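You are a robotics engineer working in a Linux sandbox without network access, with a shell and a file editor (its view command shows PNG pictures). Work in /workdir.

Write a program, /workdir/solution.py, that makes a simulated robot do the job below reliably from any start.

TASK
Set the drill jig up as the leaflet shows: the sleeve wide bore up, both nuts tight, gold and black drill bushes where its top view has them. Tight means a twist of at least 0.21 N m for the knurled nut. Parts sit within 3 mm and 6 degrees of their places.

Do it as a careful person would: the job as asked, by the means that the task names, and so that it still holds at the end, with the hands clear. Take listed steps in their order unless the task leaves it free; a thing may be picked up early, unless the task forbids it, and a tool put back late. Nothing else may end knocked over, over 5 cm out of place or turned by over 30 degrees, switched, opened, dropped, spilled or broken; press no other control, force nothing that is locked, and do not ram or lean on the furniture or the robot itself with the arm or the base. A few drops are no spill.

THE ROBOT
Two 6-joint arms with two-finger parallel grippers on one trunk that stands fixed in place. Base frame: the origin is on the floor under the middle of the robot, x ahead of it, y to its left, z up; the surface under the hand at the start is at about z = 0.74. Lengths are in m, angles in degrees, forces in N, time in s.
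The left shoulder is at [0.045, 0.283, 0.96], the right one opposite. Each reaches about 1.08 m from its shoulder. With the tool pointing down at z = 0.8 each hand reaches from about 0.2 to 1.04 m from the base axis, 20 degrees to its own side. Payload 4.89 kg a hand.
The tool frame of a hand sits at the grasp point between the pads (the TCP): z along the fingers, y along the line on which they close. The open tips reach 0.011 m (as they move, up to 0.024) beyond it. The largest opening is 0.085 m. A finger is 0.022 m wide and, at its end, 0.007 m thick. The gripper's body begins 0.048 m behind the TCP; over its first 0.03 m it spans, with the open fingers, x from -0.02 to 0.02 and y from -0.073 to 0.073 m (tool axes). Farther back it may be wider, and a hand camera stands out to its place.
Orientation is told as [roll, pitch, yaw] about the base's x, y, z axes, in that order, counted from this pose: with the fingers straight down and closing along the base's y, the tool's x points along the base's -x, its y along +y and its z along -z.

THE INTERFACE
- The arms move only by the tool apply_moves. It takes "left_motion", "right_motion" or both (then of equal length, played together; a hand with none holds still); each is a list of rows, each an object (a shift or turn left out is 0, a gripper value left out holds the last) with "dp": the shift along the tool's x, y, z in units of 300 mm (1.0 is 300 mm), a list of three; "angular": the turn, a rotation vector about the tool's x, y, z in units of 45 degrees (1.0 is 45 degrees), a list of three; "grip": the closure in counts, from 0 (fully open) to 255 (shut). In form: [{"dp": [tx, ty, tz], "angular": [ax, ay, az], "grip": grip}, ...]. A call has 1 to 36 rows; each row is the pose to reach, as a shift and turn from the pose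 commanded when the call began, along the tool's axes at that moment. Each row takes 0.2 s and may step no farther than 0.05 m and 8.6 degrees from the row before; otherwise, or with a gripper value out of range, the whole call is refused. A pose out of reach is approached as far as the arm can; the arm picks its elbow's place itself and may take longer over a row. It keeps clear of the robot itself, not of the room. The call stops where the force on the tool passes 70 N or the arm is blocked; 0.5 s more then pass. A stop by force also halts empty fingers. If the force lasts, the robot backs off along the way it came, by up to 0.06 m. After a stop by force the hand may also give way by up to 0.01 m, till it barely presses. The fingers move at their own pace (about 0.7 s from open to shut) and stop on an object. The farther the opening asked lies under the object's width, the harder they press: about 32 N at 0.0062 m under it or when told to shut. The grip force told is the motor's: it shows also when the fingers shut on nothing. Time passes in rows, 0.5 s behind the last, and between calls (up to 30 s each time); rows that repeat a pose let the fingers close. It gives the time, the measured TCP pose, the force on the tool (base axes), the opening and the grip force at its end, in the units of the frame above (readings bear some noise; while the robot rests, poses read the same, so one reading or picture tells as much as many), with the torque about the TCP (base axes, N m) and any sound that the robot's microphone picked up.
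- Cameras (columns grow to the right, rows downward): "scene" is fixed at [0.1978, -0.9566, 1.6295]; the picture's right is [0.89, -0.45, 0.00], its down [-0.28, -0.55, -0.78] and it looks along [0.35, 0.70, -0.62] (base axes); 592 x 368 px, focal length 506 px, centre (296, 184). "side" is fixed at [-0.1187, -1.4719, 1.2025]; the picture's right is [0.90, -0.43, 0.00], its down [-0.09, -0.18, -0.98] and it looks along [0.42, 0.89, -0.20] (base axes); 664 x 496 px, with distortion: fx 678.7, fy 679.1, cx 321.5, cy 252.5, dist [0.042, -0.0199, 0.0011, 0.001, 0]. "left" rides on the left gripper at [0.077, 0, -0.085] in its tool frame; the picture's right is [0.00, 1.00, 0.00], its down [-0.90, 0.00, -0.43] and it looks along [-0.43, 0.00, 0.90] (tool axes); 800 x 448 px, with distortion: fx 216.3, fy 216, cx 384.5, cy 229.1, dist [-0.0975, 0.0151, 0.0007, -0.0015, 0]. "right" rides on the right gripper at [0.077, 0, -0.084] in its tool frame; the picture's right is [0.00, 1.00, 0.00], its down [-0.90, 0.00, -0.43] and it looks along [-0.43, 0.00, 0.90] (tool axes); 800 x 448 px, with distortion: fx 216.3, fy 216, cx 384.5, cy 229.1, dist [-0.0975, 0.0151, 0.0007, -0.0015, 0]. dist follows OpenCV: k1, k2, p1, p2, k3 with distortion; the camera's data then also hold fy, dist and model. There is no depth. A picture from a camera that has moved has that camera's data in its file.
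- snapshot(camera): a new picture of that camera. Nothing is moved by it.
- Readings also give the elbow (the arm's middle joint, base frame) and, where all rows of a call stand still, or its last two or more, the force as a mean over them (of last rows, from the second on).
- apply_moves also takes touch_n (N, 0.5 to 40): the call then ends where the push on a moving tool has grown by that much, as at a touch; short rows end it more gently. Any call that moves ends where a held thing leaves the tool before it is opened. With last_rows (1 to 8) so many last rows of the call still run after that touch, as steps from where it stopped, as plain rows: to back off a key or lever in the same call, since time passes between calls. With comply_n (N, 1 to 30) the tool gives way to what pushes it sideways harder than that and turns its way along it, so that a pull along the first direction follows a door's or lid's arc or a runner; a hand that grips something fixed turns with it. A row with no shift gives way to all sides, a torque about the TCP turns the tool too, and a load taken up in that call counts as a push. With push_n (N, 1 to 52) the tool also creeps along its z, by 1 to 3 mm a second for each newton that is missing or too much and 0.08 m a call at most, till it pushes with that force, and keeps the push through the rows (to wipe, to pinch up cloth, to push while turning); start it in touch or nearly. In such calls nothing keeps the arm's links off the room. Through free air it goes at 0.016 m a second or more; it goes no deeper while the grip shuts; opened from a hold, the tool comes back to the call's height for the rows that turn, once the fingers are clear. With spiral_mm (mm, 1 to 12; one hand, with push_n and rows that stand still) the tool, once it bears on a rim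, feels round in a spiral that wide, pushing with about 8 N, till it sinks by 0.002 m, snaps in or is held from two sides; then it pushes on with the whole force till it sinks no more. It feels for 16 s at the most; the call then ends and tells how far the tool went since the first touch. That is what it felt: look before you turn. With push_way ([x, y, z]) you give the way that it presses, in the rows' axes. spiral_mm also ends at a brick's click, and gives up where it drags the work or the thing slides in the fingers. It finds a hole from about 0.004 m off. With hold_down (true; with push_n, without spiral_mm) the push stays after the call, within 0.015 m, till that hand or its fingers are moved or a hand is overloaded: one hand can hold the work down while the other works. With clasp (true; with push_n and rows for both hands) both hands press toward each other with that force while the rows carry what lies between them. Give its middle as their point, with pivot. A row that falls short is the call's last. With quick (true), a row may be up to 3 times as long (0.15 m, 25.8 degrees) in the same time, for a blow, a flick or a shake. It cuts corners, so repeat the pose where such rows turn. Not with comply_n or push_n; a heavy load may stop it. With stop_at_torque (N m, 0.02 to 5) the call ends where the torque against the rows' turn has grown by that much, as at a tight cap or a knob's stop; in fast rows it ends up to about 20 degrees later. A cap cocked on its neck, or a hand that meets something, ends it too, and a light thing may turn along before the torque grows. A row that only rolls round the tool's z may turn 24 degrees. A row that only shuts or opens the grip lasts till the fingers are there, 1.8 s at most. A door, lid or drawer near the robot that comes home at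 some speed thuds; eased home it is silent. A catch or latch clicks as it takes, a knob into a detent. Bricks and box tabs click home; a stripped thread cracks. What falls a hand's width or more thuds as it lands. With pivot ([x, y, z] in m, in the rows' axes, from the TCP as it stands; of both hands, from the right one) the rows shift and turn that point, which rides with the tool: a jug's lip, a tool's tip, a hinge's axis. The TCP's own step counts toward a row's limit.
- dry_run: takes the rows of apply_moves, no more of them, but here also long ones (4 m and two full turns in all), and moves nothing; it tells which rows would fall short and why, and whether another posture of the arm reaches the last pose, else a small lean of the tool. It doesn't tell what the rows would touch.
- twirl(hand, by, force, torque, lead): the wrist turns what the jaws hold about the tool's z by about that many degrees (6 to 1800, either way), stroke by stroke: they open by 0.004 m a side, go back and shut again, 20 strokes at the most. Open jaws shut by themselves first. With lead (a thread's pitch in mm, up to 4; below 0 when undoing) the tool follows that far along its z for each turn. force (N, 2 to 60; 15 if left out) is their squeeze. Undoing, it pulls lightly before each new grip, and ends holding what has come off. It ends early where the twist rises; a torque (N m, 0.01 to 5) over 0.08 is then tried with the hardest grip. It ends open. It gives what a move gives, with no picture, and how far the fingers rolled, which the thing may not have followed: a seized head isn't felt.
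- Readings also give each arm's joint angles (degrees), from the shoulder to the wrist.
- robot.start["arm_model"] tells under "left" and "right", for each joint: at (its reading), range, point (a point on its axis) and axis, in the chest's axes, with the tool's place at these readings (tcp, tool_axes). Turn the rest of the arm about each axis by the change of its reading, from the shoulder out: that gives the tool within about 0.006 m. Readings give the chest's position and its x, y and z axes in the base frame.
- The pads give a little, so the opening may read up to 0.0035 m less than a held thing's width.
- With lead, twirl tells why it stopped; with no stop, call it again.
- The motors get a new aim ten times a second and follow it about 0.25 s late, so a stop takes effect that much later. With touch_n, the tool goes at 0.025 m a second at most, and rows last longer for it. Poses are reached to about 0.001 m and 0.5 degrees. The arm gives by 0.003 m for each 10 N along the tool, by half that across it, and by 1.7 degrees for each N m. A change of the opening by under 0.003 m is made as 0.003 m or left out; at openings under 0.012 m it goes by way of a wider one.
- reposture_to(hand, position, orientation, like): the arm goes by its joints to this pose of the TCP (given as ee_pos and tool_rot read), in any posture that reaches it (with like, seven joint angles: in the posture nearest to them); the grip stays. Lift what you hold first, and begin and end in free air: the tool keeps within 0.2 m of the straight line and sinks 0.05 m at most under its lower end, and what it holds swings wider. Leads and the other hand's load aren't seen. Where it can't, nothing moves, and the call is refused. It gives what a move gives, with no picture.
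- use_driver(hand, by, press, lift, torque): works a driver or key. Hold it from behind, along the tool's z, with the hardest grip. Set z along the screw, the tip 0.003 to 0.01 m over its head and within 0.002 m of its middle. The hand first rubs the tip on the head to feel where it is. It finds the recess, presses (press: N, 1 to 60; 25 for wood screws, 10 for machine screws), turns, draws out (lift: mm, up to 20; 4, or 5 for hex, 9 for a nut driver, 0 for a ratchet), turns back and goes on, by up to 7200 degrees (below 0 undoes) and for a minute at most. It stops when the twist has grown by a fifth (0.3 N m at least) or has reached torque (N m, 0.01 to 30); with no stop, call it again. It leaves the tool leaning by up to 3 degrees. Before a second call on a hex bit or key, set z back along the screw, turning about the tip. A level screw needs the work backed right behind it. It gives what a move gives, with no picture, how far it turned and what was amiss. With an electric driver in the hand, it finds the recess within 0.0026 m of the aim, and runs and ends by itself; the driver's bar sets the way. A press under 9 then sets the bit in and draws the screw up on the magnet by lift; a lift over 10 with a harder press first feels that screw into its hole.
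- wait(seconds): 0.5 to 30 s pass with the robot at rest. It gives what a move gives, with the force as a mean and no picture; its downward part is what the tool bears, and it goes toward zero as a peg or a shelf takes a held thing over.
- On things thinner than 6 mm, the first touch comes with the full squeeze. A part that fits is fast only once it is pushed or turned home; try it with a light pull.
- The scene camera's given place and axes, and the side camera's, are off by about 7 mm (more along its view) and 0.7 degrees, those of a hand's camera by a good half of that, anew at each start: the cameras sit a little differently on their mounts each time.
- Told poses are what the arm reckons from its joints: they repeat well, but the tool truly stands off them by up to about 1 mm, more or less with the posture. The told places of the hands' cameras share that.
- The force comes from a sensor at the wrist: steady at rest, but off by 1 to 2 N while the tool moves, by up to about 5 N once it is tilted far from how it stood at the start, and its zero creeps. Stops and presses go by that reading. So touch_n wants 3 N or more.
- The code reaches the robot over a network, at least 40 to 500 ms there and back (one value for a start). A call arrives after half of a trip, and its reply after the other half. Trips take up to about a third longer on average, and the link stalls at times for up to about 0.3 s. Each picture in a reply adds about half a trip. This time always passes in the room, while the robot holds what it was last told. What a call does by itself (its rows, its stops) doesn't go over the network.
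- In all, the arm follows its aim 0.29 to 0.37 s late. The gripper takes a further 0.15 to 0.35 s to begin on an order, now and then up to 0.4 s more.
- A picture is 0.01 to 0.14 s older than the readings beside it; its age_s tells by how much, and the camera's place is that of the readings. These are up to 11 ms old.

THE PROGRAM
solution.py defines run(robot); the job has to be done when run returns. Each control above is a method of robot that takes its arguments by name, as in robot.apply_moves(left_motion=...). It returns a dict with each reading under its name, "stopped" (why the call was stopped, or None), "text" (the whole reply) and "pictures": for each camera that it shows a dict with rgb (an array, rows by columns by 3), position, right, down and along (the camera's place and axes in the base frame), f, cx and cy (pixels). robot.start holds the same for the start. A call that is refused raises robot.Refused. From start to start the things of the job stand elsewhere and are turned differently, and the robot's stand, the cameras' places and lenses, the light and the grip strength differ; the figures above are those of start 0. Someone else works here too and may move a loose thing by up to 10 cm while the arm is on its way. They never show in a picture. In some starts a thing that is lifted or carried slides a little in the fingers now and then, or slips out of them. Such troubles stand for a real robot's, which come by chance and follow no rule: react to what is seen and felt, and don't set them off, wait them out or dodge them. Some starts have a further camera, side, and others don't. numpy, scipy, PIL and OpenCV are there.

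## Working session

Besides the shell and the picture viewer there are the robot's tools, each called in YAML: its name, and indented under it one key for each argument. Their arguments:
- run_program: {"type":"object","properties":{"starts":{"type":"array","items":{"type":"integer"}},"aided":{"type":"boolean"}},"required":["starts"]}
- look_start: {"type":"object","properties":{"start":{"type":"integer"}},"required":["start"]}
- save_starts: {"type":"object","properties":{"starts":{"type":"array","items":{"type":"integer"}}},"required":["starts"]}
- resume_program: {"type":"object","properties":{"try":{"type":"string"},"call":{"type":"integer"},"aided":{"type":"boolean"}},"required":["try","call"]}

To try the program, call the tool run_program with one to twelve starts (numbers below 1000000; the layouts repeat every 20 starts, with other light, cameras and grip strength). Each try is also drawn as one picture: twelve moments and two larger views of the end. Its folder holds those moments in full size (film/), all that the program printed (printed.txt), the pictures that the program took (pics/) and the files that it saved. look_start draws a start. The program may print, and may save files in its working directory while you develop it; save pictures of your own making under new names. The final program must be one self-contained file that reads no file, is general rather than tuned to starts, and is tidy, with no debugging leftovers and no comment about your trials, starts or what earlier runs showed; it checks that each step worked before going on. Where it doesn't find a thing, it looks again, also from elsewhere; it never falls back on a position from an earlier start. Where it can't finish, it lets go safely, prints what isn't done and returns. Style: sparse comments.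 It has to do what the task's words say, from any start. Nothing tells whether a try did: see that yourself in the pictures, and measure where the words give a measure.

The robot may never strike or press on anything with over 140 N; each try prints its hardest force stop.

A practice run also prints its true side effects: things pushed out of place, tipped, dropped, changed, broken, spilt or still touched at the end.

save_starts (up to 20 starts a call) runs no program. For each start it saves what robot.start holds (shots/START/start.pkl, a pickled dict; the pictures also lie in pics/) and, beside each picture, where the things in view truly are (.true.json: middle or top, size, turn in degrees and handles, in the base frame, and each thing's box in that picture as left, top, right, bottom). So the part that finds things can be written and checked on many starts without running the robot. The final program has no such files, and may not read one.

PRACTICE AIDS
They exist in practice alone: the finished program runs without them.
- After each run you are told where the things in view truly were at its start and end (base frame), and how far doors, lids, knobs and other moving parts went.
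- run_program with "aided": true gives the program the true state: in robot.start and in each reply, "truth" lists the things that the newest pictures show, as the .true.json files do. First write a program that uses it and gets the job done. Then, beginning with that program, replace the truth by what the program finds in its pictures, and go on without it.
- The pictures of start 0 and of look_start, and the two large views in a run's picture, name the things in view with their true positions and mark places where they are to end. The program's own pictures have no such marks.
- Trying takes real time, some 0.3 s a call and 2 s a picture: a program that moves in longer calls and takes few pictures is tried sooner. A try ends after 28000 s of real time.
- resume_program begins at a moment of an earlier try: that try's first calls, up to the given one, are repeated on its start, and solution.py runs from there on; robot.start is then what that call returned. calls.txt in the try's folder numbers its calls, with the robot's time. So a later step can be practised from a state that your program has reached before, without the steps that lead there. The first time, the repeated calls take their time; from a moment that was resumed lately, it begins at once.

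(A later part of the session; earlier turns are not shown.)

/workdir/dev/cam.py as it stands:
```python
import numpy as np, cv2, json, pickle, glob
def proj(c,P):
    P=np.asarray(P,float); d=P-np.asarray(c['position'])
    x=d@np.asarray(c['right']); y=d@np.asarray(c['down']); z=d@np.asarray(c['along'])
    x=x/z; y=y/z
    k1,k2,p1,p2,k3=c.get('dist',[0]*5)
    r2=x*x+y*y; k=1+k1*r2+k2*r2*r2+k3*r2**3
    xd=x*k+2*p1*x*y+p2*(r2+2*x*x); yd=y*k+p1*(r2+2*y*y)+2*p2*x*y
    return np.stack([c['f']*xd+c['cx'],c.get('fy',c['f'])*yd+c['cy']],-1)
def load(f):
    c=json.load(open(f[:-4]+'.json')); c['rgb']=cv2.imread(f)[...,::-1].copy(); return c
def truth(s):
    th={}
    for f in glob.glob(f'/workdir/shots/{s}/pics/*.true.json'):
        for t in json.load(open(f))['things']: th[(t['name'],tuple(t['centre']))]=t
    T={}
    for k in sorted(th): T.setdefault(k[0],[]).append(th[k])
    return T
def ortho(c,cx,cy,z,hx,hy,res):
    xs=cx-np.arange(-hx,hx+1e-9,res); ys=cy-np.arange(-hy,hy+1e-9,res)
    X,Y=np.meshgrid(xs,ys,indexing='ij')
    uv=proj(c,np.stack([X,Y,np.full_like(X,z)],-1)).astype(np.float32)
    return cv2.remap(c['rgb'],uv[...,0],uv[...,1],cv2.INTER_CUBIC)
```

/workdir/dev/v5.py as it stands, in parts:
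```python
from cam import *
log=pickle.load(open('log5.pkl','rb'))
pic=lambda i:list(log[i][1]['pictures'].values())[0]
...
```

View /workdir/dev/m.png

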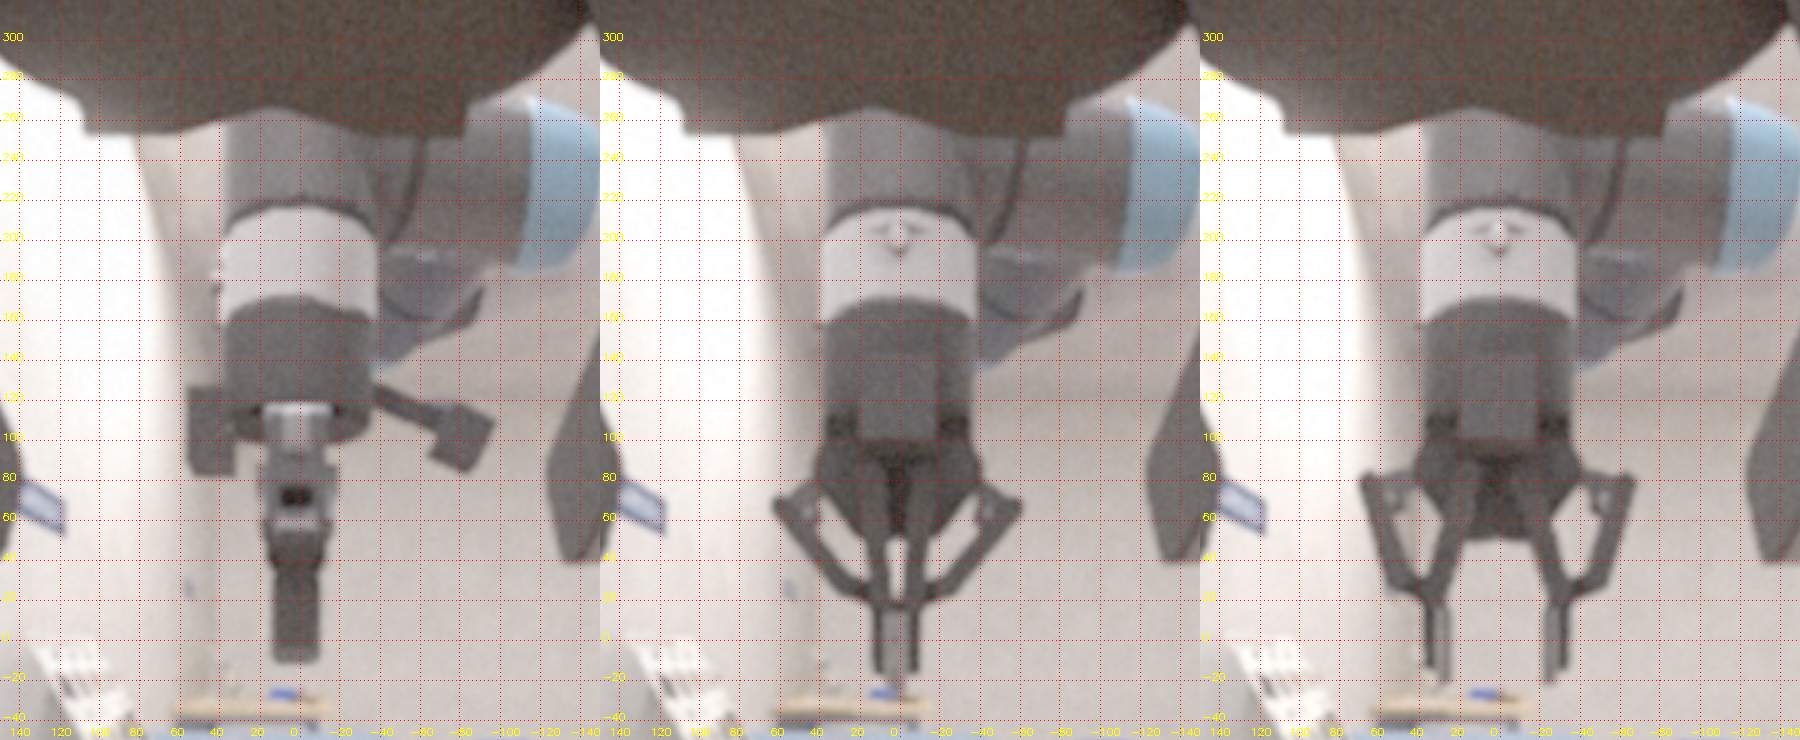

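```bash
cd /workdir/dev && cat > v7.py <<'E'
from cam import *
for s in range(20):
    T=truth(s)
    b=T['drill jig base'][0]['centre'] if 'drill jig base' in T else {6:(0.437,0.06),15:(0.537,-0.04)}[s]
    out=[]
    for n in ('jig plate','spacer','undrilled steel sleeve'):
        for t in T.get(n,[]):
            x,y=t['centre'][:2]; d=np.hypot(x-.06,y-.42); h=np.arctan2(y-.42,x-.06)+np.arcsin(.134/d)
            out.append((round(b[1]+.64-(y-.1*np.sin(h)+.127*np.cos(h)+.07),3),n[:9],round(x-b[0],3),round(y-b[1],3),t['yaw']))
    print(s,b[:2],sorted(out)[:2], [ (n,t['centre'],t['size']) for n in T for t in T[n] if n not in('jig plate','spacer','undrilled steel sleeve','drill bush','drill jig base','guide pillar','jig parts holder','knurled nut','thick washer','leaflet')][:2])
E
python3 v7.py
cat > v8.py <<'E'
from cam import *
ims=[]
for s,(bx,by) in {6:(.437,.06),12:None or (0,0),15:(.537,-.04),16:(0,0)}.items():
    T=truth(s)
    if not bx: bx,by=T['drill jig base'][0]['centre'][:2]
    log=pickle.load(open(f'../runs/006_start{s}/log.pkl','rb'))
    V=[list(r['pictures'].values())[0] for t,r in log if t=='survey']
    row=[ortho(V[i],bx+0.05,by+dy,0.74,0.4,0.4,0.002) for i,dy in ((1,-.35),(5,.35))][::-1]
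    for im in row:
        im[::50,::3]=(0,255,255); im[::3,::50]=(0,255,255)
    ims.append(np.hstack(row))
cv2.imwrite('m.png',np.vstack([np.hstack(ims[:2]),np.hstack(ims[2:])])[...,::-1])
E
python3 v8.py
```

```text
0 [0.637, -0.04] [(np.float64(0.132), 'jig plate', 0.128, 0.309, -173.0), (np.float64(0.136), 'spacer', -0.121, 0.302, 165.0)] []
1 [0.637, -0.04] [(np.float64(0.088), 'spacer', -0.059, 0.362, -174.0), (np.float64(0.185), 'spacer', -0.12, 0.242, 82.0)] []
2 [0.487, 0.01] [(np.float64(0.102), 'jig plate', 0.086, 0.359, 153.0), (np.float64(0.163), 'undrilled', -0.146, 0.283, 110.0)] []
3 [0.487, 0.01] [(np.float64(0.105), 'jig plate', 0.093, 0.355, -56.0), (np.float64(0.202), 'spacer', -0.158, 0.225, -150.0)] []
4 [0.687, -0.04] [(np.float64(0.1), 'jig plate', -0.077, 0.347, 152.0), (np.float64(0.221), 'spacer', -0.187, 0.2, -54.0)] []
5 [0.637, 0.01] [(np.float64(0.192), 'jig plate', -0.032, 0.246, -97.0), (np.float64(0.193), 'spacer', -0.103, 0.243, -49.0)] []
6 (0.437, 0.06) [(np.float64(0.097), 'jig plate', 0.036, 0.398, 34.0), (np.float64(0.266), 'undrilled', -0.132, 0.156, -83.0)] []
7 [0.687, -0.04] [(np.float64(0.062), 'undrilled', -0.032, 0.393, -57.0), (np.float64(0.064), 'jig plate', -0.139, 0.394, -99.0)] []
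8 [0.637, -0.04] [(np.float64(0.053), 'jig plate', -0.035, 0.406, -99.0), (np.float64(0.053), 'spacer', -0.157, 0.414, 1.0)] []
9 [0.687, 0.11] [(np.float64(0.076), 'spacer', -0.071, 0.421, -152.0), (np.float64(0.183), 'undrilled', -0.163, 0.288, -77.0)] []
10 [0.587, -0.04] [(np.float64(0.05), 'jig plate', 0.003, 0.411, 101.0), (np.float64(0.208), 'spacer', 0.128, 0.221, 143.0)] []
11 [0.637, -0.04] [(np.float64(0.067), 'jig plate', -0.093, 0.39, -59.0), (np.float64(0.225), 'spacer', 0.061, 0.202, -118.0)] []
12 [0.637, -0.04] [(np.float64(0.093), 'jig plate', 0.067, 0.354, 29.0), (np.float64(0.159), 'spacer', -0.075, 0.275, -138.0)] []
13 [0.687, 0.11] [(np.float64(0.083), 'jig plate', 0.069, 0.398, -80.0), (np.float64(0.216), 'spacer', -0.073, 0.239, 56.0)] []
14 [0.487, 0.01] [(np.float64(0.04), 'jig plate', -0.049, 0.468, -175.0), (np.float64(0.246), 'undrilled', -0.086, 0.175, 165.0)] []
15 (0.537, -0.04) [(np.float64(0.125), 'undrilled', -0.206, 0.314, 127.0), (np.float64(0.184), 'jig plate', 0.003, 0.244, 58.0)] []
16 [0.587, 0.11] [(np.float64(0.214), 'jig plate', -0.042, 0.244, -161.0), (np.float64(0.301), 'spacer', -0.11, 0.133, 162.0)] []
17 [0.687, 0.01] [(np.float64(0.083), 'spacer', -0.108, 0.383, 141.0), (np.float64(0.12), 'spacer', -0.044, 0.334, 179.0)] []
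18 [0.687, 0.11] [(np.float64(0.11), 'jig plate', 0.111, 0.362, 2.0), (np.float64(0.142), 'undrilled', -0.14, 0.342, 23.0)] []
19 [0.587, 0.11] [(np.float64(0.099), 'jig plate', -0.034, 0.4, -175.0), (np.float64(0.228), 'spacer', -0.02, 0.225, -146.0)] []
```

View /workdir/dev/m.png

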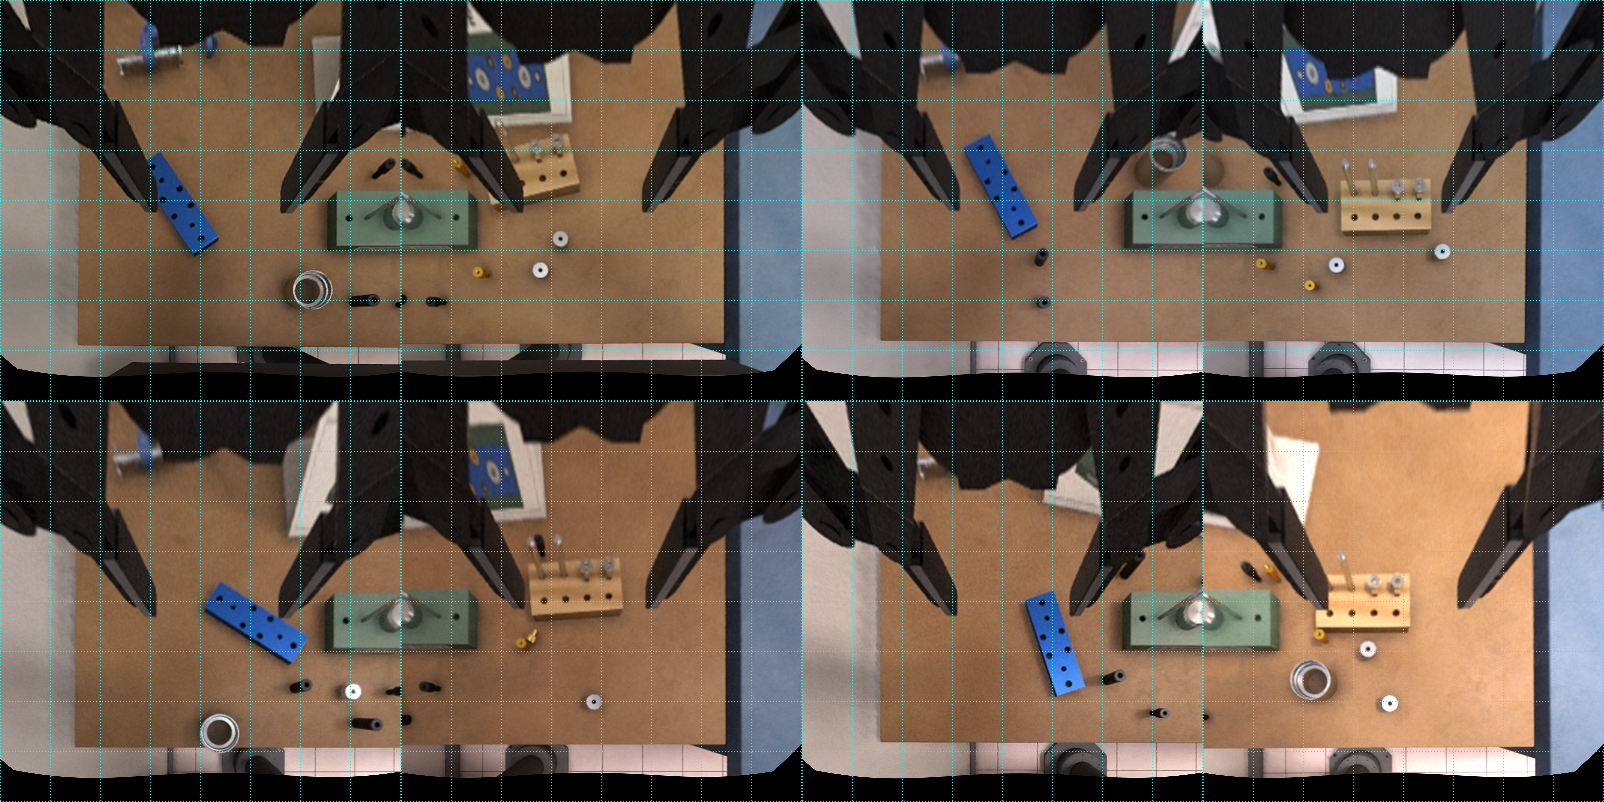

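```bash
cd /workdir/dev && cat > c1.py <<'E'
from cam import *
import matplotlib; matplotlib.use('Agg'); import matplotlib.pyplot as plt
E
python3 c1.py; cat > c1.py <<'E'
from cam import *
def samp(c,P):
    uv=proj(c,P); ok=(uv[:,0]>60)&(uv[:,0]<740)&(uv[:,1]>5)&(uv[:,1]<262)&((P-c['position'])@c['along']>0.05)
    uv=uv[ok].astype(np.float32)
    if not len(uv): return np.zeros((0,3))
    return cv2.remap(c['rgb'],uv[None,:,0],uv[None,:,1],cv2.INTER_LINEAR)[0].astype(float)
def ring(c,r,z,n=10):
    a=np.arange(n)*2*np.pi/n; return np.stack([c[0]+r*np.cos(a),c[1]+r*np.sin(a),z+0*a],1)
panels=[]
for s in (6,12,13,15,16,17):
    T=truth(s); log=pickle.load(open(f'../runs/006_start{s}/log.pkl','rb'))
    b=T['drill jig base'][0]['centre'] if 'drill jig base' in T else {6:(0.437,0.06),15:(0.537,-0.04)}[s]
    V=[list(r['pictures'].values())[0] for t,r in log if t in('survey','cal')]
    A=np.full((330,330,3),255,np.uint8); B=A.copy()
    tabs=[]
    for c in V:
        X,Y=np.meshgrid(np.linspace(b[0]-.22,b[0]+.16,30),np.linspace(b[1]-.58,b[1]+.58,70)); G=np.stack([X.ravel(),Y.ravel(),.74+0*X.ravel()],1)
        t=samp(c,G); tab=np.median(t,0); tabs.append(tab.astype(int).tolist())
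        S=[(t[::8],(170,170,170)),(samp(c,ring(b,.035,.764)),(0,160,0))]
        for n,r,z,col in (('knurled nut',.0095,.759,(255,0,0)),('spacer',.008,.775,(0,0,0)),('spacer',.001,.752,(0,0,0)),('drill bush',.0064,.766,(0,200,255)),('drill bush',.002,.757,(0,120,255)),('jig plate',.008,.754,(255,200,0)),('jig parts holder',.008,.76,(200,0,200)),('thick washer',.008,.772,(255,100,100))):
            for o in T.get(n,[]):
                if np.hypot(*(np.array(o['centre'][:2])-c['position'][:2]))<0.25: S.append((samp(c,ring(o['centre'],r,z)),col))
        for q,col in S:
            l=np.log(q+8)-np.log(tab+8); u=l[:,0]-l[:,1]; v=l[:,2]-l[:,1]; L=l[:,1]
            for a,bb,cc in zip(u,v,L):
                cv2.circle(A,(int(220+a*150),int(180-bb*130)),0,col,1); cv2.circle(B,(int(220+cc*100),int(180-bb*130)),0,col,1)
    for im,k in ((A,150),(B,100)):
        for g in np.arange(-2,2,.5): im[::3,np.clip(int(220+g*k),0,329)]=128; im[np.clip(int(180-g*130),0,329),::3]=128
    panels.append(np.vstack([A,B])); print(s,tabs[::2])
W=np.vstack([np.hstack(panels[:3]),np.hstack(panels[3:])])
cv2.imwrite('m.png',cv2.resize(W,None,fx=1.3,fy=1.3,interpolation=cv2.INTER_NEAREST))
E
python3 c1.py
```

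```text
6 [[121, 93, 66], [124, 93, 66], [124, 98, 70], [131, 102, 73], [115, 87, 62], [121, 92, 66], [114, 92, 68]]
12 [[138, 113, 91], [142, 113, 88], [126, 105, 83], [139, 117, 92], [138, 106, 84], [138, 106, 86], [144, 111, 91]]
13 [[159, 123, 95], [144, 108, 79], [149, 119, 89], [128, 99, 73], [142, 108, 81], [119, 92, 70], [121, 95, 73]]
15 [[141, 103, 78], [119, 85, 61], [140, 104, 75], [123, 91, 65], [132, 100, 75], [112, 84, 62], [122, 94, 78]]
16 [[197, 148, 115], [189, 140, 104], [174, 137, 100], [171, 128, 92], [147, 109, 81], [134, 97, 70], [125, 93, 70]]
17 [[158, 125, 98], [165, 129, 98], [162, 135, 103], [144, 115, 87], [138, 111, 85], [136, 108, 83], [146, 119, 93]]Traceback (most recent call last):
  File "/workdir/dev/c1.py", line 2, in <module>
    import matplotlib; matplotlib.use('Agg'); import matplotlib.pyplot as plt
    ^^^^^^^^^^^^^^^^^
ModuleNotFoundError: No module named 'matplotlib'
```

View /workdir/dev/m.png

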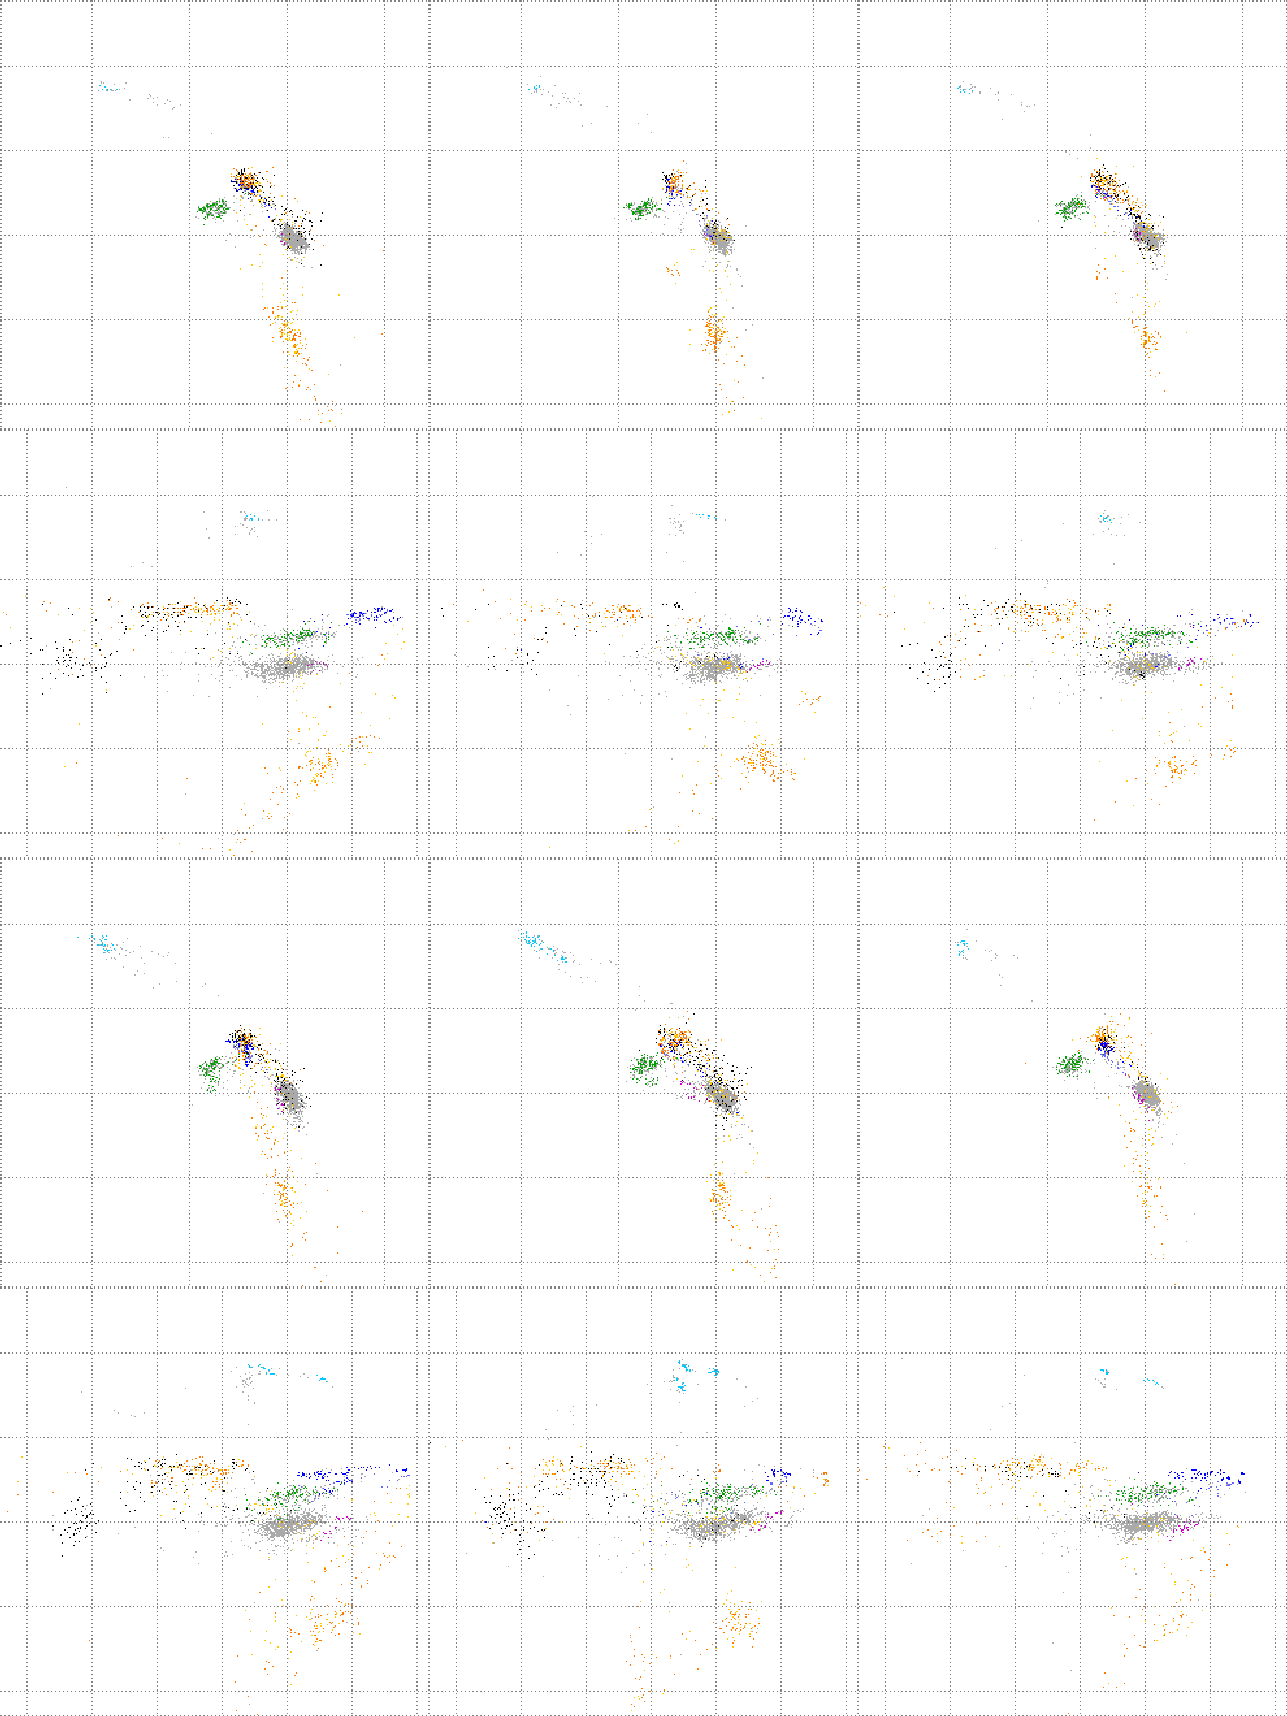

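```bash
cd /workdir/dev && cat > v9.py <<'E'
from cam import *
log=pickle.load(open('log5.pkl','rb'))
print([(i,t) for i,(t,r) in enumerate(log)][:12])
ims=[]
for i in (0,1,2,3, 4,5,6,7, 12,13,14,15, 24,25,26,27, 32,33,34,35, 40,41,42,43):
    t,r=log[i]; c=list(r['pictures'].values())[0]
    im=cv2.rotate(c['rgb'],1)[60:260,290:540].copy(); im=cv2.resize(im,None,fx=1.5,fy=1.5,interpolation=cv2.INTER_CUBIC); cv2.putText(im,f'{i} {t}',(3,12),0,.45,(255,255,0)); ims.append(im)
cv2.imwrite('m.png',np.vstack([np.hstack(ims[i:i+4]) for i in range(0,24,4)])[...,::-1])
E
python3 v9.py
```

```text
[(0, 'sleeve before'), (1, 'sleeve gripped'), (2, 'sleeve hover'), (3, 'sleeve done'), (4, 'pillar before'), (5, 'pillar gripped'), (6, 'pillar hover'), (7, 'pillar done'), (8, 'pillar before'), (9, 'pillar gripped'), (10, 'pillar hover'), (11, 'pillar done')]
```

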